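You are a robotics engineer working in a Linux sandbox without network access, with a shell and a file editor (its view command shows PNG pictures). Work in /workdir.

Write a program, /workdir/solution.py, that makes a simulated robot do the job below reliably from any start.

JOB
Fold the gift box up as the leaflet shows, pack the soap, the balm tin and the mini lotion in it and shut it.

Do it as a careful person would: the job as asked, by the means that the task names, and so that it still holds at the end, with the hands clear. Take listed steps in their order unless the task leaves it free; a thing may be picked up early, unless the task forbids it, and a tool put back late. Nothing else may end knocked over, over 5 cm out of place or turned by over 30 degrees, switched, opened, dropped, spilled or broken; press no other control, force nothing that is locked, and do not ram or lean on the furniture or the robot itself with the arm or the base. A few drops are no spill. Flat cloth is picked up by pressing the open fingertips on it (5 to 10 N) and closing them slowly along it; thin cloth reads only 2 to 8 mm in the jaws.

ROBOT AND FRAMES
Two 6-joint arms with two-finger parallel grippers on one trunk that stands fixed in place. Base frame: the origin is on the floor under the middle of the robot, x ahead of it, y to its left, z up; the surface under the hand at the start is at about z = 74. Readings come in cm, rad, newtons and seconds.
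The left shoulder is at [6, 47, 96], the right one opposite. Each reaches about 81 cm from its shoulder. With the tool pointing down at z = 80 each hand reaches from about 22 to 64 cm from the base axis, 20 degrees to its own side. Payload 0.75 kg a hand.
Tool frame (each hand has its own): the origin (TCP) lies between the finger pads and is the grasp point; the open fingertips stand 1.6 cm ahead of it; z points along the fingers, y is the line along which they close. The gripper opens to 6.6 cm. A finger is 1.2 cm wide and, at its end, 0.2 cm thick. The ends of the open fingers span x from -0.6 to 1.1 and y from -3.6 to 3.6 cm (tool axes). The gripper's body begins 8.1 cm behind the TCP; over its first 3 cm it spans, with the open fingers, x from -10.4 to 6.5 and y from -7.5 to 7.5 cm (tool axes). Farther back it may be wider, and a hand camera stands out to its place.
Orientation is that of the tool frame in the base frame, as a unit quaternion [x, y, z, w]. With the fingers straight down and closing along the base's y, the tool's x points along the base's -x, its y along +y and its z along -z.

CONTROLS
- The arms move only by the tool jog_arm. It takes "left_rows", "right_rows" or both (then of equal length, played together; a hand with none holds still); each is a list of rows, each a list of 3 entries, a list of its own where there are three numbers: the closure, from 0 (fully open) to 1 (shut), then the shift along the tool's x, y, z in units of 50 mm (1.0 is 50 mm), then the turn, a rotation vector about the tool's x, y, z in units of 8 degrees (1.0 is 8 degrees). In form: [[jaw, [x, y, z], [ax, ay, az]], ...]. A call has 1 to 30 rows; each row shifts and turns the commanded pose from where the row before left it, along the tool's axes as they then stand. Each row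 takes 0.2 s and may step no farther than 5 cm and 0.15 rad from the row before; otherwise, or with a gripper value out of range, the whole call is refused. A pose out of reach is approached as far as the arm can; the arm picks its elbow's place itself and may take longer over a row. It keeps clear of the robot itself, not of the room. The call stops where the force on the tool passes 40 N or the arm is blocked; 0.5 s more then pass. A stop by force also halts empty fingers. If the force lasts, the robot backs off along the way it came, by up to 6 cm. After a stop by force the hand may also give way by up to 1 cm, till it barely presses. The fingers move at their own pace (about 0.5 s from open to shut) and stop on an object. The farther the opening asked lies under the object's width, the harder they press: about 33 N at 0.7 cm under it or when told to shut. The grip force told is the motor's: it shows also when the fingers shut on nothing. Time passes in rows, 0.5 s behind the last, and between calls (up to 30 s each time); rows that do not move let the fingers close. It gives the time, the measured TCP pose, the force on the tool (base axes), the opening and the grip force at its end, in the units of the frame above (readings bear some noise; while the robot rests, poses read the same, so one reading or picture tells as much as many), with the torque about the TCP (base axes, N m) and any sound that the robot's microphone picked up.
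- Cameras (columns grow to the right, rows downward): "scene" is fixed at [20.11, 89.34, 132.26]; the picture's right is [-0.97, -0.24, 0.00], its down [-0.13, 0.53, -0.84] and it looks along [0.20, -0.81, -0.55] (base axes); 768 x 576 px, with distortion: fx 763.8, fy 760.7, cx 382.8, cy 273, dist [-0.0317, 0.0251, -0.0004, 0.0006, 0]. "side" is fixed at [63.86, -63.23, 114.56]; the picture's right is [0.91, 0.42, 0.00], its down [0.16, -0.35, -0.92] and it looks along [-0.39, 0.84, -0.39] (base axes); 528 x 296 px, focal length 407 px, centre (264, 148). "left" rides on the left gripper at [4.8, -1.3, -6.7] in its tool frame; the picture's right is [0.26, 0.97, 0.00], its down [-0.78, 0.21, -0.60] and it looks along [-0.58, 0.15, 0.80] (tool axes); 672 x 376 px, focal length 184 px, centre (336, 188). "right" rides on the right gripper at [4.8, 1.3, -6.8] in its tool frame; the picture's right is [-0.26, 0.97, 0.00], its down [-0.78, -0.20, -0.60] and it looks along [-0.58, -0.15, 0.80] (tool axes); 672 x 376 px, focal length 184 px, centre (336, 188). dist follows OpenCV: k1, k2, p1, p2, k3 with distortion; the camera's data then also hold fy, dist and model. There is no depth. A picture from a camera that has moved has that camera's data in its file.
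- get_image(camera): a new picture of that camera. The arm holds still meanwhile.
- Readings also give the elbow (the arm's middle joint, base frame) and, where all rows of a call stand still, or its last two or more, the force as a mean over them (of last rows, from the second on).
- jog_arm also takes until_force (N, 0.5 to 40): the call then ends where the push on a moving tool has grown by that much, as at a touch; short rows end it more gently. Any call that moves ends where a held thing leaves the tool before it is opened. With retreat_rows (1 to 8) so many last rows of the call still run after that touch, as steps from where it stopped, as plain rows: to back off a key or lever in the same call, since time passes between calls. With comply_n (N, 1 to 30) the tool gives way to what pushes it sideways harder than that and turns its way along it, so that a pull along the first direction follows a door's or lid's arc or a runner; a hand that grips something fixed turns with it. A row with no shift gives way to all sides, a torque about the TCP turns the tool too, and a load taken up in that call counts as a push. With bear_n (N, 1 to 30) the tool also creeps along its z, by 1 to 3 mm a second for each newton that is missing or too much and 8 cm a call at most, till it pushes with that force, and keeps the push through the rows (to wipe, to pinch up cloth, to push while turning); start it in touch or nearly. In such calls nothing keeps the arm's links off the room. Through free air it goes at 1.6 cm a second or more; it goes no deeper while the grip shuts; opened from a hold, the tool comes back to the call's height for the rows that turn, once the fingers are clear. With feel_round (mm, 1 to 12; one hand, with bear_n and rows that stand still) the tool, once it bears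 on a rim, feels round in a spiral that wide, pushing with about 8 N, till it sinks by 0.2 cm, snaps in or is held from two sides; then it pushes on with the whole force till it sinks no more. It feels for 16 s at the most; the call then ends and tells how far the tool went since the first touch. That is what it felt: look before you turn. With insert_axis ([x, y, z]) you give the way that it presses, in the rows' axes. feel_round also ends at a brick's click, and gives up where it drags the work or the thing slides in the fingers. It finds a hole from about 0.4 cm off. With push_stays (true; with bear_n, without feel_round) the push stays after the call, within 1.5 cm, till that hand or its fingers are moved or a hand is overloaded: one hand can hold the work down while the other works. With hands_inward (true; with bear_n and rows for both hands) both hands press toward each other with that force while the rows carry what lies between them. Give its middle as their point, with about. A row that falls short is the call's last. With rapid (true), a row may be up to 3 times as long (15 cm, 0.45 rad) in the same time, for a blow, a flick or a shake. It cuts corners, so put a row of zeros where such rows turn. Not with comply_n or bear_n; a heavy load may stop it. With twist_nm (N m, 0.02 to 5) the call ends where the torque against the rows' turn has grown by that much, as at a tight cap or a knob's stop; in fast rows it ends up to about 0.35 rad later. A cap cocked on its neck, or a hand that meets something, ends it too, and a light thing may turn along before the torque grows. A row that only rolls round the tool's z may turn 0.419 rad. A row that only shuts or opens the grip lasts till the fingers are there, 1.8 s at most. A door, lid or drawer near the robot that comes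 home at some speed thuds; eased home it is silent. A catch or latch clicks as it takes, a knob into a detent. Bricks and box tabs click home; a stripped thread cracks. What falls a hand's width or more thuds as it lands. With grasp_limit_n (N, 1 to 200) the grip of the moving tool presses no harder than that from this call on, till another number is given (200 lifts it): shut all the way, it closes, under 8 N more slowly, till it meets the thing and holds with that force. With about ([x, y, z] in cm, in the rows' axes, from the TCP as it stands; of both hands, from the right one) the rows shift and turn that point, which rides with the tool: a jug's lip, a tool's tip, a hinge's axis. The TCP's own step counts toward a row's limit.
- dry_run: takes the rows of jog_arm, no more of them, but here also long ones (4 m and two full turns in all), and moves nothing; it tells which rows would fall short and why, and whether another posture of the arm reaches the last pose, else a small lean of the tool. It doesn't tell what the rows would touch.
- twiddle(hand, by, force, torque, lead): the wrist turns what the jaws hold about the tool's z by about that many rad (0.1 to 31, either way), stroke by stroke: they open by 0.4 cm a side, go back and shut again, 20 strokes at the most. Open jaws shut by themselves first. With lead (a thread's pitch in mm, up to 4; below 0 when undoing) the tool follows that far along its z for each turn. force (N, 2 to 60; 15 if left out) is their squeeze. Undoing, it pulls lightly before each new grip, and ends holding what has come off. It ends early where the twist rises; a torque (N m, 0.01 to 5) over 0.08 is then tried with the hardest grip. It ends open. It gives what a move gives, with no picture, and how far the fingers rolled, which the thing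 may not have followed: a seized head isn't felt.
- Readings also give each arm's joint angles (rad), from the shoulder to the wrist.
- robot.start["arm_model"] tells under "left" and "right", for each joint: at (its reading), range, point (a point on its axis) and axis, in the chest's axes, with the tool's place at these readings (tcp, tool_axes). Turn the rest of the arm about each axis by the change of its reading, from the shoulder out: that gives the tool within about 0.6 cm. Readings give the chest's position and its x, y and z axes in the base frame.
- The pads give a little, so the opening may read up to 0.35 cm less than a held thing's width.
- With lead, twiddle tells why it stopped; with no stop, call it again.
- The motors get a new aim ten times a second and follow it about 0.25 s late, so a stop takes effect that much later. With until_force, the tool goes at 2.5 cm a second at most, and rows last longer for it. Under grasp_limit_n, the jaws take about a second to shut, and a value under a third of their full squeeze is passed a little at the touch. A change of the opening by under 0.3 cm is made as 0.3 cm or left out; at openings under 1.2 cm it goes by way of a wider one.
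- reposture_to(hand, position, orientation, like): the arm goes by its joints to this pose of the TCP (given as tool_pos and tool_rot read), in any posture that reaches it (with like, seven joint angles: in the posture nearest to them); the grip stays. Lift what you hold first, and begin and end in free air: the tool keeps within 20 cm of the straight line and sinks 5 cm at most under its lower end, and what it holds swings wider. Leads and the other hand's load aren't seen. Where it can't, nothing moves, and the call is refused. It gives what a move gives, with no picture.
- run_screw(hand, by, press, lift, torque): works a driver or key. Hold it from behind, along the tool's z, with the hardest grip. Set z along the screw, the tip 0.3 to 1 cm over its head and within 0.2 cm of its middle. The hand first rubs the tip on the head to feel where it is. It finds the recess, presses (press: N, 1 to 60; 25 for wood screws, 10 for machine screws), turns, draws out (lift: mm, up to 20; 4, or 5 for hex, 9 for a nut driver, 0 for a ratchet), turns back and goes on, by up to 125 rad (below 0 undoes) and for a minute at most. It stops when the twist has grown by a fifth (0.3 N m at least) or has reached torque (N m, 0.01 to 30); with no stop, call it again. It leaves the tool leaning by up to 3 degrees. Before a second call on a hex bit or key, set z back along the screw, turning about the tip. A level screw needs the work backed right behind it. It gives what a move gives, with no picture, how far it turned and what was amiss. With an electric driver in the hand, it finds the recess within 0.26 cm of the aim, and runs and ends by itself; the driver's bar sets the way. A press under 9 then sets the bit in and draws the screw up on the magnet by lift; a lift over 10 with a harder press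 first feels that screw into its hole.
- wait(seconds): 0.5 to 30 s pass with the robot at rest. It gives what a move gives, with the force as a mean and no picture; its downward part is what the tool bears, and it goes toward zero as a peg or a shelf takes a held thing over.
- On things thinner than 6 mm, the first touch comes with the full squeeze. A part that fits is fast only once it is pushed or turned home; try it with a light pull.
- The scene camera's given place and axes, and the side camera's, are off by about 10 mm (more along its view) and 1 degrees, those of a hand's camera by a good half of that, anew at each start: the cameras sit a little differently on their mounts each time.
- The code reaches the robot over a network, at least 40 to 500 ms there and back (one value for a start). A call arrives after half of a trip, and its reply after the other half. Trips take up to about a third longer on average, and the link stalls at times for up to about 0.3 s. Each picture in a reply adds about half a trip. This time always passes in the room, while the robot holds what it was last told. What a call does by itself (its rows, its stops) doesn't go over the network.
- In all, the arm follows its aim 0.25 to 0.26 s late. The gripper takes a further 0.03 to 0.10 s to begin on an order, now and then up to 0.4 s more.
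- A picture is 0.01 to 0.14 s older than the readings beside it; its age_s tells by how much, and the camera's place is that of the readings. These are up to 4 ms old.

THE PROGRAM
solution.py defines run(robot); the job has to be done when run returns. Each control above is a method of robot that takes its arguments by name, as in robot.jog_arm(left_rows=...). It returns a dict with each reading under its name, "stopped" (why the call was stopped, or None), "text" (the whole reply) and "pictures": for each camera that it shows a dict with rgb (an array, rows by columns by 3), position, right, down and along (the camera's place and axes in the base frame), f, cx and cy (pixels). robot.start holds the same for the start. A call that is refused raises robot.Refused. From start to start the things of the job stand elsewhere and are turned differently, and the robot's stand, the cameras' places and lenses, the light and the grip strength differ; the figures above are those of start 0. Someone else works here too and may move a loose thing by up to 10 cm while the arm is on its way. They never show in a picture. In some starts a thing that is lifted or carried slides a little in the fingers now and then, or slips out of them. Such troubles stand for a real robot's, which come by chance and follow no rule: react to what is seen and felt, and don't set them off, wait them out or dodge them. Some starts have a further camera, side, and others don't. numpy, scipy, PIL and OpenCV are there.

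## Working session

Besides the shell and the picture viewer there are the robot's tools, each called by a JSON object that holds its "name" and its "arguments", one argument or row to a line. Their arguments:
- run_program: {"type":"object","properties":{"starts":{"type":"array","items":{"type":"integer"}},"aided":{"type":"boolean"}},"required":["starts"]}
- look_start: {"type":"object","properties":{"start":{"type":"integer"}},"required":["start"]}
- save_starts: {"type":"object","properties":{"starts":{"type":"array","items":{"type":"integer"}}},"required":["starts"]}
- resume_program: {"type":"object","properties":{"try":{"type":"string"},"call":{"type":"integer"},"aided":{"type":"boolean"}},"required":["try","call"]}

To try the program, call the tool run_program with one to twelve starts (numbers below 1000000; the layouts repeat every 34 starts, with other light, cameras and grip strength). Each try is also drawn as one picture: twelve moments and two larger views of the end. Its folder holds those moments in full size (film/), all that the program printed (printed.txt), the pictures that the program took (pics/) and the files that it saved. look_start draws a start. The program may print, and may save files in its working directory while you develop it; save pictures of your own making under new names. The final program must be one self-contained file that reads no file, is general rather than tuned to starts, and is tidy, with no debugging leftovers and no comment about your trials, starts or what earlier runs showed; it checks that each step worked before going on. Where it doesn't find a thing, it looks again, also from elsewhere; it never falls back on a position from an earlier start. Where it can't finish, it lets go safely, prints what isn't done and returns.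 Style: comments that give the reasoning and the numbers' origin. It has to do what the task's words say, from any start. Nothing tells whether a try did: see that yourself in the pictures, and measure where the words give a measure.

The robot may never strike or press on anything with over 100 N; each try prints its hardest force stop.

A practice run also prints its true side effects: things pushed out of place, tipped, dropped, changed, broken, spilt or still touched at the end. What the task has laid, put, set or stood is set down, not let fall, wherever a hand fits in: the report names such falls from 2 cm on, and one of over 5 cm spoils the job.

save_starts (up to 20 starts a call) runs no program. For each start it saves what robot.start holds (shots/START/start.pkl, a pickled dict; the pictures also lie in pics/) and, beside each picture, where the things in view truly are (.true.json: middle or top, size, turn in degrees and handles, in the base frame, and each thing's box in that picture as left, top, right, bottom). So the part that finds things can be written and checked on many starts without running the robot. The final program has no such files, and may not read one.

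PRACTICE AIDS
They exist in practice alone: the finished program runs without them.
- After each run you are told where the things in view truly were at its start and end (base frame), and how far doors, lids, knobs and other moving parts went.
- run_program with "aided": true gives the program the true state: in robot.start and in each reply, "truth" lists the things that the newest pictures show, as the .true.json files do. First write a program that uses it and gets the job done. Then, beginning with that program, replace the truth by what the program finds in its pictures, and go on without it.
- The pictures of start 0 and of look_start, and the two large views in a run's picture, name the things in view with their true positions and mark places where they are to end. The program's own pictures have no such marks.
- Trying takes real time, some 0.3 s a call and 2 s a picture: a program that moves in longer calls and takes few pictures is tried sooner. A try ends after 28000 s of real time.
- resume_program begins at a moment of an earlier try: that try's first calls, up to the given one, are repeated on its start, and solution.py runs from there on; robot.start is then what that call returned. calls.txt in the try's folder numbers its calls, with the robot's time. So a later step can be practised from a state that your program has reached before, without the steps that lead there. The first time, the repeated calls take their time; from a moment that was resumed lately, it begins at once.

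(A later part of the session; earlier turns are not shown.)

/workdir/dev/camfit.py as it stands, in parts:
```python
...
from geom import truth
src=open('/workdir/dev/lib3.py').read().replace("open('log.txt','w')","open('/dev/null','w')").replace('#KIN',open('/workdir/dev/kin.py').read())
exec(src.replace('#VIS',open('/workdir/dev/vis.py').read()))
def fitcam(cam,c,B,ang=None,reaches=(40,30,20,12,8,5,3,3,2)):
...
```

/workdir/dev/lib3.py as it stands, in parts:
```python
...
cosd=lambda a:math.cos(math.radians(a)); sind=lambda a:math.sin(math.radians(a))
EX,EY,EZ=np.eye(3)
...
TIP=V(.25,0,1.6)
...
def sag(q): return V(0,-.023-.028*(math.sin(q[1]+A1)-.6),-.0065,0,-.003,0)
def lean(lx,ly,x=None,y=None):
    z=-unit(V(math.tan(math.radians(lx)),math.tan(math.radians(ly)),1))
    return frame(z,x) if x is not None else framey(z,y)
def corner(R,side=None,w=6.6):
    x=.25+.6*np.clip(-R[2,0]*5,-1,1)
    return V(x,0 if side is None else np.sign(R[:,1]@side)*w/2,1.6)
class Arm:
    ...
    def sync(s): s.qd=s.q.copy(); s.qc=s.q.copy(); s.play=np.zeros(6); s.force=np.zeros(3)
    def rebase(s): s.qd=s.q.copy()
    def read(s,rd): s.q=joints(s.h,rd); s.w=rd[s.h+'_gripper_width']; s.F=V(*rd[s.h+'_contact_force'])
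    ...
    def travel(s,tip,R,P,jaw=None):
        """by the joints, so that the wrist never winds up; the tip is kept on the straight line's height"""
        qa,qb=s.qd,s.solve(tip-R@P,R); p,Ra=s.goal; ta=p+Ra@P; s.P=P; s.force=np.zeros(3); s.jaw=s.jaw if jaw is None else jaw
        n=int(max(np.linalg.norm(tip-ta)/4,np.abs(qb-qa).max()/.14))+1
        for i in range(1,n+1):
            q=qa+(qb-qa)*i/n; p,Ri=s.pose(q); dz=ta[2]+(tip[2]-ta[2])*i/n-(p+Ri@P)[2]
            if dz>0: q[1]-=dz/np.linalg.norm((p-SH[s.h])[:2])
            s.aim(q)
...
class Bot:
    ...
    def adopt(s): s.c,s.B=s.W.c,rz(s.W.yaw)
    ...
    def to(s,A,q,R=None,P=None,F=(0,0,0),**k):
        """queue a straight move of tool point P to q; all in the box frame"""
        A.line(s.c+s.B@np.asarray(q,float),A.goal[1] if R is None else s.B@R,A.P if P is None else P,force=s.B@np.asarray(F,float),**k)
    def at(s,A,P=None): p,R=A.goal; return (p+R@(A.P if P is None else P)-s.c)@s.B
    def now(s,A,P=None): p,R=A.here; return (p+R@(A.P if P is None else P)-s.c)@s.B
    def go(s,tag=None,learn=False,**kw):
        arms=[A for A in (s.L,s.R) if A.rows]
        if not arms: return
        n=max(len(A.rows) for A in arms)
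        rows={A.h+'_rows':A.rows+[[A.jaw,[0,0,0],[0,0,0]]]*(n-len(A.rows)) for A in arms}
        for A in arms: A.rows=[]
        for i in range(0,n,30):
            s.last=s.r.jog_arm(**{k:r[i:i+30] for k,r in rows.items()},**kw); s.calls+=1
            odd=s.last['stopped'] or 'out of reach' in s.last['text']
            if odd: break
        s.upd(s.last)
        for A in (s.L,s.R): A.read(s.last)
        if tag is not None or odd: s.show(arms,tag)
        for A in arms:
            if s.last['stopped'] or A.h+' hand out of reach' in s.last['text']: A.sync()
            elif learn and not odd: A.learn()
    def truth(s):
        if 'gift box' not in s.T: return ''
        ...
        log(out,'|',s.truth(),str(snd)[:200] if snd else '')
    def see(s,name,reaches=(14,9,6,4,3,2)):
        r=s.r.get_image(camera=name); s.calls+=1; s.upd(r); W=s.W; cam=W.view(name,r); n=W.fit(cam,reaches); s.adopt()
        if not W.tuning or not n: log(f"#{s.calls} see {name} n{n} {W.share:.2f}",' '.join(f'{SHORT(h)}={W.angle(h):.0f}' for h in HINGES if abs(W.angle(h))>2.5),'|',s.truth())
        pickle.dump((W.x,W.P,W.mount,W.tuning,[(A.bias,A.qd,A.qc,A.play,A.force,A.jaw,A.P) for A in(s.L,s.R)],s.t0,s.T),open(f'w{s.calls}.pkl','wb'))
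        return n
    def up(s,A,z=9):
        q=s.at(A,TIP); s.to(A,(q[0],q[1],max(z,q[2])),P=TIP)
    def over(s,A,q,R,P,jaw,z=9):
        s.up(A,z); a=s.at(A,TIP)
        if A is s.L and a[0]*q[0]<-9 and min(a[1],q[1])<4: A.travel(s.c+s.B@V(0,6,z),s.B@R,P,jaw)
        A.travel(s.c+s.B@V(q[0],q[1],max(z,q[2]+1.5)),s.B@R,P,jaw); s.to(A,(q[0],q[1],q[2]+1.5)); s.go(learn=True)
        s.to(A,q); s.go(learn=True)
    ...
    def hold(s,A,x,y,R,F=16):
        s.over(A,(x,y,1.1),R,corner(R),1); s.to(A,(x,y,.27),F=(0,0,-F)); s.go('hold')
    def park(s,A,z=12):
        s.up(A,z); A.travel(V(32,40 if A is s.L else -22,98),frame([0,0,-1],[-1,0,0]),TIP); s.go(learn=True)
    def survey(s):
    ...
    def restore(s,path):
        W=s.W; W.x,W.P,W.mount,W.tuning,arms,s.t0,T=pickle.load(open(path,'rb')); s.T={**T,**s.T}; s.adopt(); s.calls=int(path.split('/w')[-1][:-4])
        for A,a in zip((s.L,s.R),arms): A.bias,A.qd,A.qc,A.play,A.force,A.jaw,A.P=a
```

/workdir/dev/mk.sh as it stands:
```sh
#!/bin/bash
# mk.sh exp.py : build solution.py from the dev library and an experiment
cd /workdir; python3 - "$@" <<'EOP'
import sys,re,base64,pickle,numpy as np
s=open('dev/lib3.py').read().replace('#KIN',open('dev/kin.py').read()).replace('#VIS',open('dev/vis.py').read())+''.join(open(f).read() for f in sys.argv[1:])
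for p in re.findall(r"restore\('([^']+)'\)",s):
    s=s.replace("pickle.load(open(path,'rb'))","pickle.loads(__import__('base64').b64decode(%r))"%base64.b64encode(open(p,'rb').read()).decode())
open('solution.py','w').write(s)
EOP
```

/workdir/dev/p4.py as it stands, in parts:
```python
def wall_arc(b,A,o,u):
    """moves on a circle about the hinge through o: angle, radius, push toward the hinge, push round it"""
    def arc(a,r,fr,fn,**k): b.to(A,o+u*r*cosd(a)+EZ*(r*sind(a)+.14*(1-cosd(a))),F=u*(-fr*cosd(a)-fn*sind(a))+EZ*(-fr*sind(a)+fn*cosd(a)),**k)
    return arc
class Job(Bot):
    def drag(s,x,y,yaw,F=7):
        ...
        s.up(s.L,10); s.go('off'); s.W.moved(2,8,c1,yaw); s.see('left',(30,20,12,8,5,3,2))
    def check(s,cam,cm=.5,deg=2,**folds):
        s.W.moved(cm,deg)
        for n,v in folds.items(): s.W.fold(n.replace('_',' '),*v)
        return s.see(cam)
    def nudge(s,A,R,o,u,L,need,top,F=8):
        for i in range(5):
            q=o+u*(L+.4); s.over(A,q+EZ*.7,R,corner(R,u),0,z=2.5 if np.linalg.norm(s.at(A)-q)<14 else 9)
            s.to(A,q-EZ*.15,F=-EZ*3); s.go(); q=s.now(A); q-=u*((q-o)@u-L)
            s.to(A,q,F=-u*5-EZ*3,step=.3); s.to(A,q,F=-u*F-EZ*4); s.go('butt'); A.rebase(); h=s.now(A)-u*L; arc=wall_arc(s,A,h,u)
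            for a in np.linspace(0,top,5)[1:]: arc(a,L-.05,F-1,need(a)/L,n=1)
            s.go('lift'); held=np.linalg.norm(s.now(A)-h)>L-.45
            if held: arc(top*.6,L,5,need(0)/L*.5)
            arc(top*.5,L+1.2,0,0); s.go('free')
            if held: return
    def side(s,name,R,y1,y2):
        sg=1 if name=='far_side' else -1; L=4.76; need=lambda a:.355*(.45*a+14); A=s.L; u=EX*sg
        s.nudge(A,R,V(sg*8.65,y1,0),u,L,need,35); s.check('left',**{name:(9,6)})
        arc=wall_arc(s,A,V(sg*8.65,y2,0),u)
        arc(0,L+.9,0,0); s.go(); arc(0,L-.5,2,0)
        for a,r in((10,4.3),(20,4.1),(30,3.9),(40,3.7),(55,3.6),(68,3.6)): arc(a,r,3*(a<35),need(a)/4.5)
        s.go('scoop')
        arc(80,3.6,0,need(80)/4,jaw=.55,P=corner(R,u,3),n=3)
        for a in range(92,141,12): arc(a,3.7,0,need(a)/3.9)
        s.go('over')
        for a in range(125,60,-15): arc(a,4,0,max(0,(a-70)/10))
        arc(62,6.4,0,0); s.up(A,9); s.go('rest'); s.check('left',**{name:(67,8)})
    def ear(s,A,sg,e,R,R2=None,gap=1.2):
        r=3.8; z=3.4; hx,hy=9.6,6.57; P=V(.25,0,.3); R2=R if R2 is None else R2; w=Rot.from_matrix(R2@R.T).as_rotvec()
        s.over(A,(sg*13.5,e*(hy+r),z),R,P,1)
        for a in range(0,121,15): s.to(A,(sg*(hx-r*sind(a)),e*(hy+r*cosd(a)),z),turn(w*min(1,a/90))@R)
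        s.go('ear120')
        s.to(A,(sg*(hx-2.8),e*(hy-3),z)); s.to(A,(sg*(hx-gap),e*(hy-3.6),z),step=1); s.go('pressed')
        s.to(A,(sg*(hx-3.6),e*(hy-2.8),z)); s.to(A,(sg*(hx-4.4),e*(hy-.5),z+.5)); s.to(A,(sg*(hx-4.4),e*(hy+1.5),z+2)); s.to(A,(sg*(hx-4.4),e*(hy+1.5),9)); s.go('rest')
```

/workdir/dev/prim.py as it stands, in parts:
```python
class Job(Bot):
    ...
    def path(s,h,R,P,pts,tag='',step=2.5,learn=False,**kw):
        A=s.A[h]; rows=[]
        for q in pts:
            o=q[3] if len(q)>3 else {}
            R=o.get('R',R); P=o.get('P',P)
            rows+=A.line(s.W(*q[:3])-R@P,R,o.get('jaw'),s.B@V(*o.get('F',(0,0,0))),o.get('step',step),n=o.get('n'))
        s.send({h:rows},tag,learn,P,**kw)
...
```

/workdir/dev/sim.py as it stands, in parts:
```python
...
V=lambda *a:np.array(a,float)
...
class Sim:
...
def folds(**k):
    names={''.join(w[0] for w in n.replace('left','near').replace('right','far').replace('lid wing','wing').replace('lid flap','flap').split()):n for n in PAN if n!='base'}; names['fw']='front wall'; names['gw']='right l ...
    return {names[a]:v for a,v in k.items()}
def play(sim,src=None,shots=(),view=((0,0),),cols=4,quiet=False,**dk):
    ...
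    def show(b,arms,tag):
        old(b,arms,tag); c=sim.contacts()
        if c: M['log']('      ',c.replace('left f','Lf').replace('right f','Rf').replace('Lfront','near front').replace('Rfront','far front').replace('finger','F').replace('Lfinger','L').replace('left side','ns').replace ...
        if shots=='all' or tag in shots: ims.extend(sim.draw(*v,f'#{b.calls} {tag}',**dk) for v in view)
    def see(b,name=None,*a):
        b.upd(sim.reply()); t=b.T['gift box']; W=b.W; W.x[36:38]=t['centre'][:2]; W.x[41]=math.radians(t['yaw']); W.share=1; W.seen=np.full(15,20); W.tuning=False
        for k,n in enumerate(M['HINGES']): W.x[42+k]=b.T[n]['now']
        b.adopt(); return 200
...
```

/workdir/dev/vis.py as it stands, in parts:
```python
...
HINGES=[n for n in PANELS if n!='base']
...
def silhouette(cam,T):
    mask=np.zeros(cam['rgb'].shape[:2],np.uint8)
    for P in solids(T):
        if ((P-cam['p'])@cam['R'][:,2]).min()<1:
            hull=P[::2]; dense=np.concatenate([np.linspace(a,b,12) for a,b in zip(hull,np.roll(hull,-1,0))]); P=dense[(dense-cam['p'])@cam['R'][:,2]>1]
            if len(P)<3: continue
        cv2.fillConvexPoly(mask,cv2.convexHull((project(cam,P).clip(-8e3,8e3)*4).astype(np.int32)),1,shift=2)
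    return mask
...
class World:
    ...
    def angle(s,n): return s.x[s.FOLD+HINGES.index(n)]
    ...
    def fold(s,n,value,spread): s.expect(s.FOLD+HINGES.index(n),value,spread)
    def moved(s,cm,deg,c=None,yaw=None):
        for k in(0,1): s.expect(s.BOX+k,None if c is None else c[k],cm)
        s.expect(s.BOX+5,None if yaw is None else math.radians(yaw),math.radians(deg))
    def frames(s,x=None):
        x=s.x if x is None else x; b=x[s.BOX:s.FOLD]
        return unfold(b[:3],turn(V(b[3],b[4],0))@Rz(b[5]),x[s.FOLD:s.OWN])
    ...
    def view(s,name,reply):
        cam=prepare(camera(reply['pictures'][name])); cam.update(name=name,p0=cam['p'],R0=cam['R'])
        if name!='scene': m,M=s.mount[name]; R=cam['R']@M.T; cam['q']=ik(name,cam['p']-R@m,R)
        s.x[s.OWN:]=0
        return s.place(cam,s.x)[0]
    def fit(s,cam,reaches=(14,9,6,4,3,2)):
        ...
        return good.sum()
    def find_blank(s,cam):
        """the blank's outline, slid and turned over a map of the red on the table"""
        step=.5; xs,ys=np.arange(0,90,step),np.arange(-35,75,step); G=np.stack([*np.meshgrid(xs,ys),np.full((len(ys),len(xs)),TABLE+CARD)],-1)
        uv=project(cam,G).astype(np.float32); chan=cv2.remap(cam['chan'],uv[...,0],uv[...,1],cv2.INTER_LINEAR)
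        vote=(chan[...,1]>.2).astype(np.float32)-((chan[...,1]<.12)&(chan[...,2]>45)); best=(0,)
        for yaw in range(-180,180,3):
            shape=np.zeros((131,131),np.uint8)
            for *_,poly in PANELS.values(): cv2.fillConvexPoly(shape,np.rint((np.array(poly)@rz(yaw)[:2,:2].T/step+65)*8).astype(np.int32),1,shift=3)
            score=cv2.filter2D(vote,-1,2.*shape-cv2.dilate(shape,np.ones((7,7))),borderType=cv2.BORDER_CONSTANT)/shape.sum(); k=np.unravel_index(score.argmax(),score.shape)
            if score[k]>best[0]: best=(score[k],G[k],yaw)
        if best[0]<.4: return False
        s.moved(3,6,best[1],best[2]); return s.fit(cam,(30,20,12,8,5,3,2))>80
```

```bash
cd /workdir; python3 - <<'EOF'
s=open('/workdir/dev/p4.py').read()
s=s[:s.index("    def ear(")]+'''    def ear(s,A,sg,e,R):
        r=4.4; z=2.2; hx,hy=9.5,6.57; M=V(sg,e,1); inner=lambda w:V(.25,-np.sign(R[0,1])*sg*w/2,1.6)
        s.over(A,M*V(13,hy+r,z),R,TIP,1)
        for a in (0,20,40,60,72): s.to(A,M*V(hx-r*sind(a)+.9*cosd(a),hy+r*cosd(a)+1.1*sind(a),z),F=M*V(-cosd(a),-sind(a),0)*(.4+a/60))
        s.to(A,M*V(5.2,hy+2,z),P=inner(6.6),jaw=0,F=M*V(0,-1.5,0),n=5); s.go('ear80')
        s.to(A,M*V(5.2,hy-1,z),F=M*V(.7,-2.5,0),step=1.5); s.to(A,M*V(5.8,hy-3.2,z),F=M*V(1,-2,0),step=1.5); s.go('ear120')
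        s.to(A,M*V(9,hy-3.4,z),P=TIP,jaw=1-.9/6.6,n=5); s.go('pinch')
        s.to(A,M*V(8.6,hy-1,z),jaw=0,n=5); s.to(A,M*V(8.6,hy+1.8,z+.5)); s.to(A,M*V(8.6,hy+2.5,8.5)); s.go('rest')
'''
open('/workdir/dev/p4.py','w').write(s)
EOF
cat > /tmp/e.py <<'EOF'
def run(robot):
    b=Job(robot); L,R=b.L,b.R; b.survey(); b.park(L)
    b.hold(R,0,-14,lean(-5,-45,x=-EY),22); b.see('left')
    for sg,e,lx,ly in((-1,1,-5,0),(1,1,10,15),(1,-1,5,15),(-1,-1,-10,12)): b.see('left'); b.ear(L,sg,e,lean(lx,ly,x=-EY))
EOF
dev/mk.sh dev/p4.py /tmp/e.py; cat > /tmp/t.py <<'EOF'
import sys,time; sys.path.insert(0,'/workdir/dev')
from sim import *
for mu in((1,.45),):
    play(Sim((41,23.5,-5),folds(fs=135,ns=135),mu=mu),shots=('ear80','ear120','pinch'),view=((0,89),),cols=6,size=(260,300),scale=7)
EOF
time python3 /tmp/t.py | sed 's/ F [-0-9,]*//; s/RF[-1]*.inner wall:[0-9]*//g; s/inner wall.RF[-1]*:[0-9]*//g' | grep -v '^ *$' | cut -c1-170
```

```text
#4 hold r -0.1,-14.1,0.3 e -0.1,-0.1,-0.0 | 0.0,0.0,0.0 fs=65 ns=65 
#7 ear80 l -5.2,8.3,2.2 e 0.0,-0.2,0.0 | 0.0,0.0,-0.1 fs=64 nbe=35 ns=68 
#8 ear120 l -5.9,3.0,2.2 e -0.1,-0.3,0.0 | 0.0,0.0,-0.1 fs=64 nbe=35 ns=67 
#9 pinch l -9.2,3.1,2.1 e -0.2,-0.1,-0.1 w0.9 | 0.1,0.1,-0.2 fs=64 nbe=35 ns=73 
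#10 rest l -8.6,9.1,8.5 e 0.0,-0.0,-0.0 | 0.1,0.1,-0.2 fs=64 nbe=35 ns=67 
#13 ear80 l 5.1,8.5,2.3 e -0.1,-0.1,0.1 | 0.0,0.0,-0.1 fbe=78 fs=61 nbe=35 ns=65 
       right back ear/LF1:2  
#14 ear120 l 5.9,3.6,2.2 e 0.1,0.2,-0.0 | 0.0,-0.0,-0.2 T4 bw=-3 fbe=138 fs=60 nbe=35 ns=65 
       right back ear/LF1:2  
#15 pinch l 9.0,3.1,2.2 e -0.0,-0.0,-0.0 w0.9 | 0.1,-0.0,-0.3 T1 fbe=171 fs=74 nbe=35 ns=65 
       fs/LF-1:2 right back ear/LF1:2  
#16 rest l 8.6,9.1,8.5 e 0.0,-0.0,-0.0 | 0.1,-0.0,-0.3 fbe=88 fs=65 nbe=35 ns=64 
#19 ear80 l 5.0,-8.8,2.6 e -0.2,-0.3,0.4 | -0.0,0.0,0.0 fbe=87 ffe=95 fs=71 nbe=36 ns=64 
       far front ear/LF1:3  
#20 ear120 l 6.0,-3.3,2.3 e 0.2,0.1,0.1 | -0.0,0.0,0.0 fbe=86 ffe=142 fs=66 nbe=36 ns=64 
       far front ear/LF1:1  
#21 pinch l 9.0,-3.1,2.2 e -0.0,0.1,-0.0 w0.9 | 0.0,0.0,0.0 fbe=86 ffe=173 fs=76 nbe=36 ns=64 
       fs/LF-1:2 far front ear/LF1:2  
#22 rest l 8.6,-9.1,8.5 e 0.0,0.0,-0.0 | 0.0,0.0,-0.1 fbe=86 ffe=89 fs=61 nbe=36 ns=64 
#25 ear80 l -5.5,-9.1,2.4 e -0.3,-0.6,0.2 | 0.9,-0.0,-1.5 fbe=85 ffe=88 fs=63 nbe=35 nfe=75 ns=91 
       near front ear/front wall:1 near front ear/LF-1:4  
#26 ear120 l -5.8,-3.4,2.2 e -0.0,0.0,0.0 | 0.9,-0.0,-1.6 fbe=85 ffe=88 fs=64 nbe=35 nfe=146 ns=67 
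       near front ear/LF-1:2  
#27 pinch l -8.8,-3.1,2.3 e 0.2,0.0,0.1 w0.9 | 0.9,-0.0,-1.6 fbe=85 ffe=87 fs=64 nbe=35 nfe=177 ns=66 
       ns/LF1:1 near front ear/LF-1:3  
#28 rest l -8.6,-9.1,8.5 e 0.0,0.0,-0.0 | 0.9,-0.0,-1.6 fbe=85 ffe=87 fs=64 nbe=35 nfe=91 ns=62 
real	0m21.455s
user	0m17.282s
sys	0m0.112s
```

```bash
cd /workdir; cat > /tmp/e.py <<'EOF'
def run(robot):
    b=Job(robot); L,R=b.L,b.R; b.survey(); b.park(L)
    b.hold(R,0,-14,lean(-5,-45,x=-EY),22); b.see('left'); A=L; sg=-1; e=1; R=lean(-5,0,x=-EY); s=b
    r=4.4; z=2.2; hx,hy=9.5,6.57; M=V(sg,e,1)
    s.over(A,M*V(13,hy+r,z),R,TIP,1); s.show([A],'a')
    for a in (0,20,40,60,72): s.to(A,M*V(hx-r*sind(a)+.9*cosd(a),hy+r*cosd(a)+1.1*sind(a),z),F=M*V(-cosd(a),-sind(a),0)*(.4+a/60)); s.go('a')
EOF
dev/mk.sh dev/p4.py /tmp/e.py; cat > /tmp/t.py <<'EOF'
import sys,time; sys.path.insert(0,'/workdir/dev')
from sim import *
play(Sim((41,23.5,-5),folds(fs=135,ns=135)),shots=('a',),view=((0,89),(90,0)),cols=4,size=(260,200),scale=12,at=(-9,8,4))
EOF
python3 /tmp/t.py | sed 's/ F [-0-9,]*//; s/RF[-1]*.inner wall:[0-9]*//g; s/inner wall.RF[-1]*:[0-9]*//g' | grep -v '^ *$' | cut -c1-170
```

```text
#4 hold r -0.1,-14.1,0.3 e -0.1,-0.1,-0.0 | 0.0,0.0,0.0 fs=65 ns=65 
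#6 a l -13.0,11.0,2.2 e -0.0,0.0,-0.0 | 0.0,0.0,-0.1 fs=64 ns=64 
#7 a l -10.4,11.0,2.3 e 0.0,0.0,0.1 | 0.0,0.0,-0.1 T1 fs=64 fw=-3 nbe=12 ns=72 
       left back ear/LF-1:3  
#8 a l -8.8,11.0,2.3 e 0.1,-0.1,0.1 | 0.0,0.0,-0.1 T1 fs=64 nbe=26 ns=83 
       left back ear/LF-1:1  
#9 a l -7.3,10.6,2.3 e 0.1,-0.0,0.1 | 0.1,0.0,-0.2 fs=64 nbe=47 ns=85 
       left back ear/LF-1:1  
#10 a l -6.1,9.7,2.2 e 0.0,-0.1,0.0 | 0.1,0.0,-0.2 fs=64 nbe=67 ns=85 
       left back ear/LF-1:1  
#11 a l -5.6,8.9,2.2 e -0.0,-0.1,0.0 | 0.1,0.0,-0.2 fs=64 nbe=79 ns=85 
       left back ear/LF-1:2  
```

View /workdir/pics/s.png

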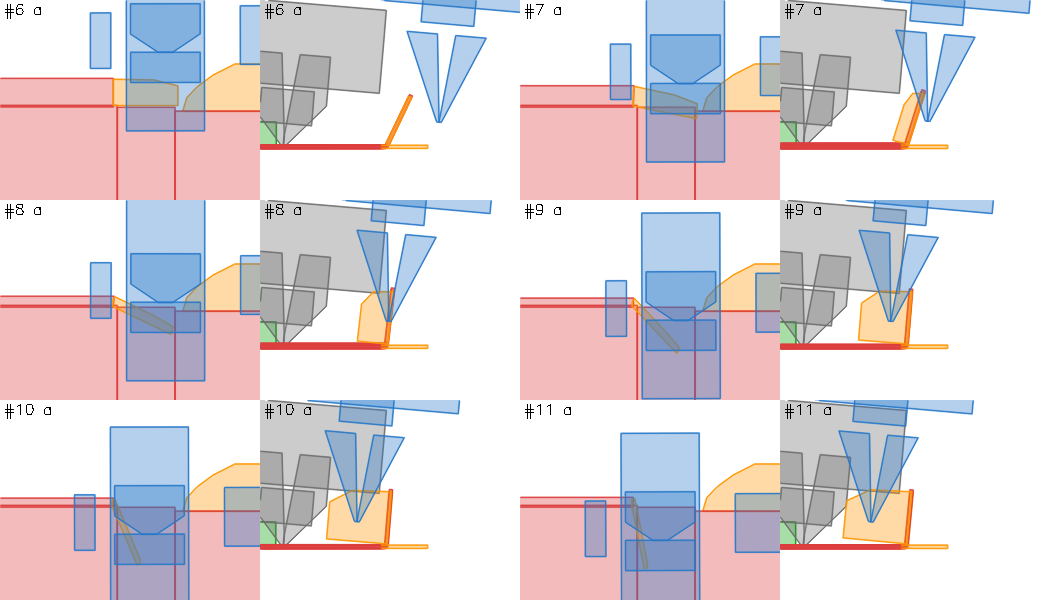

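```bash
cd /workdir; python3 - <<'EOF'
s=open('/workdir/dev/p4.py').read()
s=s[:s.index("    def ear(")]+'''    def ear(s,A,sg,e,R):
        z=2.4; M=V(sg,e,1); inner=V(.25,-np.sign(R[0,1])*sg*3,1.6)
        s.over(A,M*V(12.8,11,z),R,TIP,1)
        for x,y,fx,fy in((10.4,11,-.5,0),(8.6,10.6,-1,-.5),(7.2,9.7,-1,-1.5),(6.3,8.5,0,-2.5)): s.to(A,M*V(x,y,z),F=M*V(fx,fy,0),step=1.2)
        s.to(A,M*V(5.7,8.2,z),P=inner,jaw=1-6/6.6,F=M*V(0,-2,0),n=8); s.go('ear80')
        s.to(A,M*V(5.6,5.5,z),F=M*V(.7,-2.5,0),step=1.5); s.to(A,M*V(5.9,3.4,z),F=M*V(1,-1.5,0),step=1.5); s.go('ear120')
        s.to(A,M*V(9,3.2,z),P=TIP,jaw=1-1/6.6,n=6); s.go('pinch')
        s.to(A,M*V(8.6,5.6,z),jaw=0,n=5); s.to(A,M*V(8.6,8.4,z+.5)); s.to(A,M*V(8.6,9,8.5)); s.go('rest')
'''
open('/workdir/dev/p4.py','w').write(s)
EOF
cat > /tmp/e.py <<'EOF'
def run(robot):
    b=Job(robot); L,R=b.L,b.R; b.survey(); b.park(L)
    b.hold(R,0,-14,lean(-5,-45,x=-EY),22); b.see('left')
    for sg,e,lx,ly in((-1,1,-10,0),(1,1,15,10),(1,-1,5,15),(-1,-1,-12,12)): b.see('left'); b.ear(L,sg,e,lean(lx,ly,x=-EY))
EOF
dev/mk.sh dev/p4.py /tmp/e.py; cat > /tmp/t.py <<'EOF'
import sys,time; sys.path.insert(0,'/workdir/dev')
from sim import *
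for mu in((1,.45),(1.5,.8)):
    play(Sim((41,23.5,-5),folds(fs=135,ns=135),mu=mu))
EOF
python3 /tmp/t.py | sed 's/ F [-0-9,]*//; s/RF[-1]*.inner wall:[0-9]*//g; s/inner wall.RF[-1]*:[0-9]*//g' | grep -v '^ ' | grep -v 120 | cut -c1-170
cat > dev/e15.py <<'EOF'
def run(robot):
    b=Job(robot); L,R=b.L,b.R; b.survey(); b.drag(41,23.5,0)
    b.hold(R,-1,-6,lean(-22,-44,x=-EY),20); b.check('left')
    b.side('far_side',lean(12,25,x=-EY),-2,1); L.travel(b.c+b.B@V(-14,9,7),b.B@lean(-15,30,x=-EY),TIP,0)
    b.side('near_side',lean(-15,30,x=-EY),0,1)
    b.hold(R,0,-14,lean(-5,-45,x=-EY),22); b.check('left')
    for sg,e,lx,ly in((-1,1,-10,0),(1,1,15,10),(1,-1,5,15),(-1,-1,-12,12)):
        b.ear(L,sg,e,lean(lx,ly,x=-EY)); n='far' if sg>0 else 'near'; b.check('left',**{n+'_side':(65,6),n+('_back' if e>0 else '_front')+'_ear':(88,8)})
    b.check('scene')
EOF
dev/mk.sh dev/p4.py dev/e15.py; python3 dev/mock.py 33
```

```text
#4 hold r -0.1,-14.1,0.3 e -0.1,-0.1,-0.0 | 0.0,0.0,0.0 fs=65 ns=65 
#7 ear80 l -5.4,8.0,2.7 e 0.3,-0.2,0.3 w6.0 | 0.0,0.0,-0.1 fs=64 nbe=92 ns=71 
#9 pinch l -8.9,3.2,2.4 e 0.1,0.0,0.0 w1.0 | 0.0,0.0,0.0 T1 fs=64 nbe=169 ns=74 
#10 rest l -8.6,9.0,8.5 e 0.0,0.0,-0.0 | 0.0,0.0,0.0 fs=64 nbe=87 ns=61 
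#13 ear80 l 5.6,7.9,2.6 e -0.1,-0.3,0.2 w6.0 | 0.0,0.0,0.0 fbe=87 fs=68 nbe=85 ns=64 
#15 pinch l 8.9,3.2,2.3 e -0.1,0.0,-0.1 w1.1 | 0.0,-0.0,-0.1 T1 fbe=169 fs=70 nbe=85 ns=64 
#16 rest l 8.6,9.0,8.5 e 0.0,-0.0,-0.0 | 0.1,-0.0,-0.2 fbe=86 fs=63 nbe=84 ns=64 
#19 ear80 l 5.7,-8.2,2.8 e -0.0,-0.0,0.4 w6.0 | -0.0,0.0,0.0 fbe=85 ffe=102 fs=69 nbe=84 ns=64 
#21 pinch l 8.9,-3.2,2.4 e -0.1,-0.0,0.0 w1.0 | 0.0,0.0,0.0 fbe=85 ffe=171 fs=76 nbe=84 ns=64 
#22 rest l 8.6,-9.0,8.5 e 0.0,0.0,-0.0 | 0.0,0.0,0.0 fbe=84 ffe=88 fs=61 nbe=84 ns=64 
#25 ear80 l -5.2,-8.2,2.8 e 0.5,-0.0,0.4 w6.0 | 0.0,0.0,-0.1 fbe=84 ffe=86 fs=64 nbe=83 nfe=99 ns=69 
#27 pinch l -8.9,-3.2,2.4 e 0.1,-0.0,0.0 w1.0 | 0.0,0.0,-0.1 T1 fbe=83 ffe=86 fs=64 fw=-4 nbe=83 nfe=169 ns=72 
#28 rest l -8.6,-9.0,8.5 e 0.0,0.0,-0.0 | 0.0,0.0,-0.1 fbe=83 ffe=86 fs=64 nbe=83 nfe=86 ns=61 
#4 hold r -0.1,-14.1,0.3 e -0.1,-0.1,-0.0 | 0.0,0.0,0.0 fs=65 ns=65 
#7 ear80 l -5.3,8.0,2.7 e 0.4,-0.2,0.3 w6.0 | 0.0,0.0,-0.1 fs=64 nbe=90 ns=80 
#9 pinch l -8.8,3.2,2.4 e 0.2,-0.0,0.0 w1.0 | 0.0,0.0,0.0 T1 fs=64 nbe=169 ns=74 
#10 rest l -8.6,9.0,8.5 e 0.0,0.0,-0.0 | 0.0,0.0,0.0 fs=64 nbe=87 ns=62 
#13 ear80 l 5.7,7.9,2.7 e -0.0,-0.3,0.3 w6.0 | -0.0,0.0,0.0 fbe=86 fs=74 nbe=85 ns=64 
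#15 pinch l 9.0,3.4,2.3 e -0.0,0.2,-0.1 w1.1 | 0.0,-0.0,-0.1 T1 fbe=168 fs=69 nbe=85 ns=64 
#16 rest l 8.6,9.0,8.5 e 0.0,-0.0,-0.0 | 0.0,-0.0,-0.2 fbe=86 fs=64 nbe=84 ns=64 
#19 ear80 l 5.5,-8.6,3.1 e -0.2,-0.4,0.7 w6.0 | 0.0,0.0,0.0 fbe=84 ffe=94 fs=72 nbe=84 ns=64 
#21 pinch l 9.1,-3.2,2.6 e 0.1,-0.0,0.2 w1.1 | 0.0,0.0,0.0 fbe=84 ffe=171 fs=75 nbe=84 ns=64 
#22 rest l 8.6,-9.0,8.5 e 0.0,0.0,-0.0 | 0.0,0.0,0.0 fbe=84 ffe=88 fs=61 nbe=84 ns=64 
#25 ear80 l -6.4,-9.4,2.8 e -0.7,-1.2,0.4 w6.0 | 0.1,0.0,-0.1 fbe=83 ffe=87 fs=64 nbe=83 nfe=69 ns=91 
#27 pinch l -8.9,-3.2,2.4 e 0.1,-0.0,0.0 w1.0 | 0.1,0.0,-0.3 T1 fbe=83 ffe=86 fs=64 fw=-3 nbe=83 nfe=169 ns=72 
#28 rest l -8.6,-9.0,8.5 e 0.0,0.0,-0.0 | 0.1,0.1,-0.3 fbe=83 ffe=86 fs=64 nbe=83 nfe=86 ns=61 
33 28 hold {'rtab': 1.6}
33 39 None {'lq4': 1.8, 'lplat': 1.9}
33 40 None {'lq4': 2.0}
33 43 lift {'lq4': 1.8}
33 44 free {'lq4': 1.9}
33 46 scoop {'lq4': 1.9}
33 47 over {'lq4': 1.9}
33 48 rest {'lq4': 1.7}
33 51 hold {'rtab': 1.9}
33 52 None {'lq4': 1.8}
33 53 None {'lq4': 1.7}
33 54 ear80 {'lq4': 1.8}
33 59 None {'lleaf': 1.6}
33 70 None {'lplat': 1.9}
33 71 None {'lplat': 1.6}
33 72 ear80 {'lq4': 1.8}
33 73 ear120 {'lq4': 1.4}
33 74 pinch {'lq4': 1.4}
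33 75 rest {'lq4': 1.5}
```

```bash
cd /workdir; sed -i 's/(-1,-1,-12,12)/(-1,-1,-8,6)/; s/lean(-15,30,x=-EY)/lean(-13,24,x=-EY)/g; s/lean(-13,24,x=-EY),0,1/lean(-13,24,x=-EY),1,2/' dev/e15.py; dev/mk.sh dev/p4.py dev/e15.py; python3 dev/mock.py 33
```

```text
33 28 hold {'rtab': 1.6}
33 39 None {'lq4': 1.2}
33 40 None {'lq4': 1.2}
33 41 None {'lq4': 1.3}
33 42 butt {'lq4': 1.3}
33 43 lift {'lq4': 1.2}
33 44 free {'lq4': 1.2}
33 45 None {'lq4': 1.4}
33 46 scoop {'lq4': 1.3}
33 47 over {'lq4': 1.5}
33 48 rest {'lq4': 1.4}
33 51 hold {'rtab': 1.9}
33 52 None {'lq4': 1.9}
33 53 None {'lq4': 1.7}
33 54 ear80 {'lq4': 1.8}
33 59 None {'lleaf': 1.6}
33 72 ear80 {'gg': 0.9} 3/17 [ -4. -14.  16.]
```

{"name": "run_program", "arguments": {
  "starts": [33],
  "aided": true
}}

```text
start 33: the program ran to its end; ended at 205 s after 130 calls; force stops 0; side effects: gift inner is still touched; picture: runs/021_start33/film.png
truly, at the start (base frame, cm): gift box middle [36.6, 10.9, 74.1], turned -13.0 degrees; soap middle [41.5, -20.7, 75.9], turned 107.0 degrees; gift box inside top [36.7, 11.1, 74.3], turned -13.0 degrees; balm tin middle [50.0, -18.1, 75.8], turned 91.0 degrees; mini lotion middle [58.8, -17.5, 75.9], turned -174.0 degrees; gift box front wall middle [34.5, 1.8, 74.1], turned to -0.0 degrees (shut 90.0, open 0.0); gift box left side middle [25.9, 13.5, 74.1], turned to 0.0 degrees (shut 90.0, open 0.0); gift box wall top middle [33.8, -0.8, 74.1], turned to -0.0 degrees (shut 90.0, open 0.0); gift box back wall middle [38.8, 20.0, 74.1], turned to -0.0 degrees (shut 90.0, open 0.0); gift box left front ear middle [23.7, 4.2, 74.1], turned to -0.0 degrees (shut 90.0, open 0.0); gift box inner wall middle [33.2, -3.5, 74.1], turned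 to 0.0 degrees (shut 90.0, open 0.0); gift box left back ear middle [28.0, 22.5, 74.1], turned to 0.0 degrees (shut 90.0, open 0.0); gift box right side middle [47.4, 8.4, 74.1], turned to 0.0 degrees (shut 90.0, open 0.0); gift box right front ear middle [45.2, -0.9, 74.1], turned to -0.0 degrees (shut 90.0, open 0.0); gift box right back ear middle [49.5, 17.4, 74.1], turned to 0.0 degrees (shut 90.0, open 0.0); gift box lid middle [40.8, 28.5, 74.1], turned to -0.0 degrees (shut 90.0, open 0.0)
truly, at the end (base frame, cm): gift box middle [42.0, 22.2, 74.2], turned -6.0 degrees; soap middle [41.5, -20.7, 75.9], turned 107.0 degrees; gift box inside top [42.0, 22.3, 74.3], turned -6.0 degrees; balm tin middle [50.0, -18.1, 75.8], turned 91.0 degrees; mini lotion middle [58.8, -17.5, 75.9], turned -174.0 degrees; gift box inner wall middle [40.4, 7.5, 74.1], turned to 0.4 degrees (shut 90.0, open 0.0); gift box wall top middle [40.7, 10.2, 74.2], turned to -0.5 degrees (shut 90.0, open 0.0); gift box front wall middle [41.0, 12.9, 74.2], turned to 0.0 degrees (shut 90.0, open 0.0); gift box left front ear middle [30.0, 13.9, 74.2], turned to 0.2 degrees (shut 90.0, open 0.0); gift box right front ear middle [48.4, 15.0, 77.6], turned to 92.8 degrees (shut 90.0, open 0.0); gift box left side middle [31.0, 23.3, 74.2], turned to 0.0 degrees (shut 90.0, open 0.0); gift box right side middle [51.7, 21.1, 76.3], turned to 62.6 degrees (shut 90.0, open 0.0); gift box left back ear middle [32.0, 32.5, 74.2], turned to 0.2 degrees (shut 90.0, open 0.0); gift box right back ear middle [50.0, 28.0, 77.5], turned to 89.1 degrees (shut 90.0, open 0.0); gift box back wall middle [43.0, 31.4, 74.1], turned to 0.0 degrees (shut 90.0, open 0.0); gift box left lid wing middle [34.0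, 41.5, 74.2], turned to 0.2 degrees (shut 90.0, open 0.0)
truly, parts that move: gift box front wall turns from 90 (shut) to 0 (open) degrees: -0 at the start, -0.1 to 0.2 on the way, 0 at the end; gift box left side turns from 90 (shut) to 0 (open) degrees: 0 at the start, 0 to 0.1 on the way, 0 at the end; gift box wall top turns from 90 (shut) to 0 (open) degrees: -0 at the start, -0.7 to 0.2 on the way, -0.5 at the end; gift box back wall turns from 90 (shut) to 0 (open) degrees: -0 at the start, -1 to -0 on the way, 0 at the end; gift box left front ear turns from 90 (shut) to 0 (open) degrees: -0 at the start, -0 to 0.2 on the way, 0.2 at the end; gift box inner wall turns from 90 (shut) to 0 (open) degrees: 0 at the start, 0 to 1.1 on the way, 0.4 at the end; gift box left back ear turns from 90 (shut) to 0 (open) degrees: 0 at the start, 0 to 0.2 on the way, 0.2 at the end; gift box right side turns from 90 (shut) to 0 (open) degrees: 0 at the start, 0 to 135.7 on the way, 62.6 at the end
```

```bash
cd /workdir; cat $(dev/L)/log.txt | cut -c1-200
```

```text
cal [ 0.9 -0.3  0.1 -2.1 -0.4 -1.8] [-0.    0.05 -0.3   0.17  0.01 -0.7 ] [ 1.2  0.3 -0.6 -2.6 -1.3 -0.1] [-0.04 -0.03 -0.09  0.06  0.01 -0.68] [-0.24 -0.01  0.  ]
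#41 press l -0.4,12.1,0.1 e -0.4,0.1,-0.2 F -3,2,14 r -6.2,-14.8,0.2 e -0.2,-0.3,-0.1 F -0,-4,12 | 0.0,0.0,0.3  
#42 drag l -0.1,11.8,0.1 e -0.1,-0.2,-0.2 F 2,-2,-1 r -6.4,-14.6,0.4 e -0.4,-0.1,0.2 F -4,-7,11 | 1.1,-1.1,-6.0  
#43 off l 0.1,12.0,10.1 e 0.1,-0.0,0.1 F 0,1,-2 r -6.0,-14.7,2.0 e 0.0,-0.2,-0.2 F 2,4,-2 | 1.1,-1.1,-6.0  
#44 see left n145 0.95  | 0.1,-0.1,0.1 
#47 hold r -0.6,-6.1,0.2 e 0.4,-0.1,-0.1 F -1,-5,22 | 0.1,-0.1,0.1  
#48 see left n134 0.94  | 0.1,-0.1,0.1 
#53 butt l 13.5,-2.0,-0.1 e 0.1,0.2,0.0 F 13,-1,-1 | -0.0,-0.0,0.1  
#54 lift l 12.5,-1.4,2.1 e -0.1,0.6,-0.6 F 12,-0,-2 | -0.5,0.2,2.1 fs=27 
#55 free l 14.6,-1.7,1.7 e 0.2,0.3,-0.1 F -4,1,1 | -0.5,0.2,2.1 fs=7 
#56 see left n123 0.95 fs=7 | -0.0,-0.1,-0.5 fs=7
#58 scoop l 10.5,1.6,3.7 e 0.5,0.6,0.3 F 7,-0,1 | -0.1,0.0,0.5 fs=66 
#59 over l 5.9,1.4,2.7 e 0.1,0.4,0.0 F 7,-0,4 w3.0 | -0.1,0.0,0.5 fs=136 
#60 rest l 10.2,0.8,8.8 e 0.0,0.3,-0.2 F 1,-0,-2 w3.0 | -0.1,0.0,0.5 fs=69 
#61 see left n153 0.93 fs=73 | -0.1,-0.0,-0.5 fs=69
#65 butt l -13.5,0.8,-0.2 e -0.1,0.1,-0.1 F -12,4,11 | -0.1,-0.0,-0.5 fs=69 
#66 lift l -11.5,0.8,2.9 e 1.2,0.1,0.4 F -0,-0,-1 | 0.1,-0.1,-0.5 fs=69 
#67 free l -14.3,0.9,1.3 e 0.2,0.1,-0.3 F 1,0,1 | 0.1,-0.1,-0.5 fs=69 
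#71 butt l -13.2,1.1,-0.1 e 0.2,0.1,-0.0 F -7,1,3 | 0.1,-0.1,-0.5 fs=69 
#72 lift l -11.0,1.2,3.1 e 1.3,0.1,0.5 F -1,-1,-3 | 0.3,-0.1,-1.5 fs=69 
#73 free l -14.2,1.1,1.5 e -0.1,0.1,-0.2 F -1,-0,1 | 0.3,-0.1,-1.5 fs=69 
#77 butt l -13.0,1.3,-0.1 e 0.4,0.2,0.1 F -8,3,4 | 0.3,-0.1,-1.5 fs=69 
#78 lift l -10.9,1.7,3.1 e 1.2,0.4,0.5 F -0,-1,-1 | 0.5,-0.2,-2.5 fs=69 
#79 free l -13.9,1.5,1.7 e 0.0,0.2,0.0 F 1,1,1 | 0.5,-0.2,-2.5 fs=69 
#83 butt l -12.7,1.2,-0.1 e 0.7,0.2,0.1 F -7,1,3 | 0.5,-0.2,-2.5 fs=68 
#84 lift l -10.6,1.5,3.1 e 1.2,0.3,0.4 F -1,-0,-0 | 0.7,-0.2,-3.5 fs=68 
#85 free l -13.6,1.2,1.7 e 0.1,-0.0,-0.0 F -0,0,0 | 0.7,-0.2,-3.5 fs=68 
#89 butt l -12.5,1.5,-0.0 e 0.9,0.4,0.1 F -3,1,2 | 0.7,-0.2,-3.5 fs=68 
#90 lift l -10.4,1.9,3.2 e 1.2,0.4,0.5 F -0,0,-2 | 0.8,-0.3,-4.5 fs=68 
#91 free l -13.4,1.8,1.6 e -0.0,0.3,-0.1 F 1,-0,1 | 0.8,-0.3,-4.5 fs=68 
#92 see left n73 0.97 fs=73 | 0.1,-0.0,-0.6 fs=68
#94 scoop l -9.4,2.2,3.8 e 0.6,0.2,0.4 F -0,-0,-2 | 0.1,-0.0,-0.6 fs=68 
#95 over l -5.7,2.5,2.4 e 0.1,0.5,-0.2 F -2,-0,2 w3.0 | 0.1,-0.0,-0.6 fs=68 
#96 rest l -10.3,1.7,9.0 e -0.1,0.1,0.0 F -1,-1,-2 w3.0 | 0.1,-0.0,-0.6 fs=68 
#97 see left n75 1.00 fs=73 ns=72 | 0.2,0.0,-0.3 fs=68
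#100 hold r 0.1,-14.2,0.2 e 0.1,-0.2,-0.0 F -3,-8,26 | 0.1,-0.5,0.7 fs=68 
#101 see left n73 0.97 fs=73 ns=72 | 0.2,0.0,0.3 fs=68
#104 ear80 l -5.4,7.7,2.8 e 0.3,-0.5,0.4 F 3,-1,-2 w6.0 | 0.2,0.0,0.3 fs=68 
#105 ear120 l -6.0,3.1,2.4 e -0.1,-0.3,-0.0 F -3,3,1 w6.0 | 0.2,0.0,0.3 fs=68 
#106 pinch l -8.7,2.9,2.8 e 0.3,-0.3,0.4 F -0,1,-3 w1.0 | 0.2,0.0,0.3 fs=68 
#107 rest l -8.6,8.6,8.8 e 0.0,-0.4,0.3 F -0,-0,-3 | 0.2,0.0,0.3 fs=68 
#108 see left n108 1.00 fs=73 ns=65 nbe=88 | 0.2,-0.1,0.4 fs=68
#111 ear80 l 5.4,8.0,2.4 e -0.3,-0.2,0.0 F -5,2,2 w6.0 | 0.2,-0.1,0.4 fbe=83 fs=74 
#112 ear120 l 5.9,3.5,2.4 e -0.0,0.1,0.0 F -5,2,2 w6.0 | 0.2,-0.1,0.4 fbe=137 fs=69 
#113 pinch l 9.0,3.3,2.4 e 0.0,0.1,-0.0 F 3,-1,-1 w1.2 | 0.2,-0.1,0.4 T1 fbe=168 fs=75 
#114 rest l 8.5,9.3,8.1 e -0.1,0.3,-0.4 F 1,1,-2 | 0.2,0.0,0.4 fbe=89 fs=67 
#115 see left n108 1.00 fs=71 fbe=88 ns=65 nbe=88 | -0.0,-0.1,-0.1 fbe=89 fs=67
#118 ear80 l 6.0,-8.0,2.8 e 0.3,0.2,0.4 F -6,1,3 w6.0 | -0.2,-0.0,0.9 fbe=89 ffe=99 fs=89 
#119 ear120 l 6.5,-3.1,2.6 e 0.6,0.3,0.2 F 5,-2,-1 w6.0 | -0.2,-0.0,0.9 fbe=89 ffe=147 fs=68 
#120 pinch l 9.3,-3.1,2.7 e 0.3,0.1,0.3 F 0,0,2 w1.1 | -0.0,-0.1,-0.1 fbe=89 ffe=172 fs=74 ['stopped in row 6 (left hand): the held thing left the tool; the commanded pose is now the measured one']
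#121 rest l 9.4,-9.0,10.0 e 0.8,-0.0,1.5 F 0,-1,-1 | -0.0,-0.0,-0.1 fbe=89 ffe=93 fs=63 
#122 see left n183 0.91 fs=65 ffe=89 fbe=90 ns=64 nbe=88 | -0.0,0.0,0.0 fbe=89 ffe=93 fs=63
#125 ear80 l -5.2,-7.7,2.5 e 0.5,0.5,0.1 F 1,-1,-3 w6.0 | -0.0,0.0,0.0 fbe=89 ffe=93 fs=63 
#126 ear120 l -5.9,-3.2,2.4 e 0.0,0.2,-0.0 F 2,-2,-2 w6.0 | -0.0,0.0,0.0 fbe=89 ffe=93 fs=63 
#127 pinch l -8.9,-3.1,2.5 e 0.1,0.1,0.1 F 1,-2,-2 w1.0 | -0.0,0.0,0.0 fbe=89 ffe=93 fs=63 
#128 rest l -8.6,-9.1,8.6 e -0.0,-0.1,0.1 F -1,1,-2 | -0.0,0.0,0.0 fbe=89 ffe=93 fs=63 
#129 see left n151 0.89 fs=65 ffe=91 fbe=84 ns=33 nfe=88 nbe=88 | 0.2,0.0,-0.1 fbe=89 ffe=93 fs=63
#130 see scene n156 0.91 fs=65 ffe=88 fbe=84 ns=33 nfe=88 nbe=89 | 0.1,0.3,-0.1 fbe=89 ffe=93 fs=63
```

```bash
cd /workdir
python3 - <<'EOF'
s=open('/workdir/dev/vis.py').read()
s=s.replace("    def find_blank(s,cam):",'''    def misfit(s,cam,x):
        """red outside the card's outline plus table inside it, in pixels"""
        mask=silhouette(cam,s.frames(x))>0; red,green=cam['chan'][...,1],cam['chan'][...,2]
        return np.count_nonzero(np.where(mask,(red<.12)&(green>45),red>.2))
    def sweep(s,cam,name,angles):
        k=s.FOLD+HINGES.index(name); x=s.x.copy(); cost=[]
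        for x[k] in angles: cost.append(s.misfit(cam,x)+abs(x[k]-s.x[k])*.5)
        s.x[k]=angles[int(np.argmin(cost))]
    def find_blank(s,cam):''')
open('/workdir/dev/vis.py','w').write(s)
s=open('/workdir/dev/lib3.py').read()
s=s.replace("def see(s,name,reaches=(14,9,6,4,3,2)):","def see(s,name,reaches=(14,9,6,4,3,2),sweeps=()):").replace("cam=W.view(name,r); n=W.fit(cam,reaches); s.adopt()","cam=W.view(name,r)\n        for a in sweeps: W.sweep(cam,*a)\n        n=W.fit(cam,reaches); s.adopt()")
s=s.replace("if s.last['stopped'] or A.h+' hand out of reach' in s.last['text']: A.sync()","if s.last['stopped'] or A.h+' hand out of reach' in s.last['text']:\n                A.sync()\n                if 'left the tool' in s.last['text']: A.qc+=sag(A.q)+A.bias")
open('/workdir/dev/lib3.py','w').write(s)
s=open('/workdir/dev/p4.py').read()
a=s.index("    def check("); b=s.index("        arc(80,3.6")
s=s[:a]+'''    def check(s,cam,cm=.5,deg=2,**folds):
        s.W.moved(cm,deg); sweeps=[]
        for n,(a,spread,*span) in folds.items():
            n=n.replace('_',' '); s.W.fold(n,a,spread)
            if span: sweeps.append((n,np.arange(span[0],span[1]+1,spread)))
        return s.see(cam,(14,9,6,4,3,2),sweeps)
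    def nudge(s,A,R,o,u,L,lift,top,F=8):
        q=o+u*(L+.4); s.over(A,q+EZ*.7,R,corner(R,u),0,z=2.5 if np.linalg.norm(s.at(A)-q)<14 else 9)
        s.to(A,q-EZ*.15,F=-EZ*3); s.go(); q=s.now(A); q-=u*((q-o)@u-L)
        s.to(A,q,F=-u*5-EZ*3,step=.3); s.to(A,q,F=-u*F-EZ*4); s.go('butt'); A.rebase(); h=s.now(A); h-=u*((h-o)@u); arc=wall_arc(s,A,h,u)
        for a in(top/3,top*2/3,top): arc(a,L,F,lift,n=1)
        s.go('lift'); arc(top*.3,L,F*.6,0,n=2); arc(top*.3,L+1.2,0,0); s.go('free')
    def side(s,name,R,y1,y2,top):
        sg=1 if name=='far_side' else -1; L=4.76; need=lambda a:.355*(.45*a+14); A=s.L; u=EX*sg
        for i in range(4):
            s.nudge(A,R,V(sg*8.65,y1,0),u,L,1.3,top); s.check('left',**{name:(6,3)})
            arc=wall_arc(s,A,V(sg*8.65,y2,0),u)
            arc(0,L+.9,0,0); s.go(); arc(0,L-.5,2,0)
            for a,r in((10,4.3),(20,4.1),(30,3.9),(40,3.7),(55,3.6),(68,3.6)): arc(a,r,3*(a<35),need(a)/4.5)
            s.go('scoop'); s.check('left',**{name:(65,8,0,80)})
            if s.W.angle(name.replace('_',' '))>45: break
            s.up(A,7); arc(45,9,0,0)
        arc=wall_arc(s,A,V(sg*8.65,y2,0),u)
'''+s[b:].replace("jaw=1-1/6.6","jaw=1-1.35/6.6")
open('/workdir/dev/p4.py','w').write(s)
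EOF
cat > dev/e16.py <<'EOF'
def run(robot):
    b=Job(robot); L,R=b.L,b.R; b.restore('runs/021_start33/w61.pkl')
    L.travel(b.c+b.B@V(-14,9,7),b.B@lean(-13,36,x=-EY),TIP,0)
    b.side('near_side',lean(-13,36,x=-EY),0,1,20)
    b.hold(R,0,-14,lean(-5,-45,x=-EY),22); b.check('left')
    for sg,e,lx,ly in((-1,1,-10,0),(1,1,15,10),(1,-1,5,15),(-1,-1,-12,14)):
        b.ear(L,sg,e,lean(lx,ly,x=-EY)); n='far' if sg>0 else 'near'; b.check('left',**{n+'_side':(65,6),n+('_back' if e>0 else '_front')+'_ear':(88,8,0,100)})
    b.check('scene')
EOF
dev/mk.sh dev/p4.py dev/e16.py; python3 dev/mock.py 33; rm -f w*.pkl
```

```text
33 73 hold {'rtab': 1.9}
33 75 None {'lq4': 1.8}
33 76 ear80 {'lq4': 1.9}
33 80 None {'lleaf': 1.9}
33 81 None {'lleaf': 1.0}
33 86 None {'lext': 1.9}
33 93 None {'lq4': 1.8, 'lplat': 1.6}
33 94 ear80 {'lq4': 1.7}
33 95 ear120 {'lq4': 1.4}
33 96 pinch {'lq4': 1.4}
33 97 rest {'lq4': 1.5}
```

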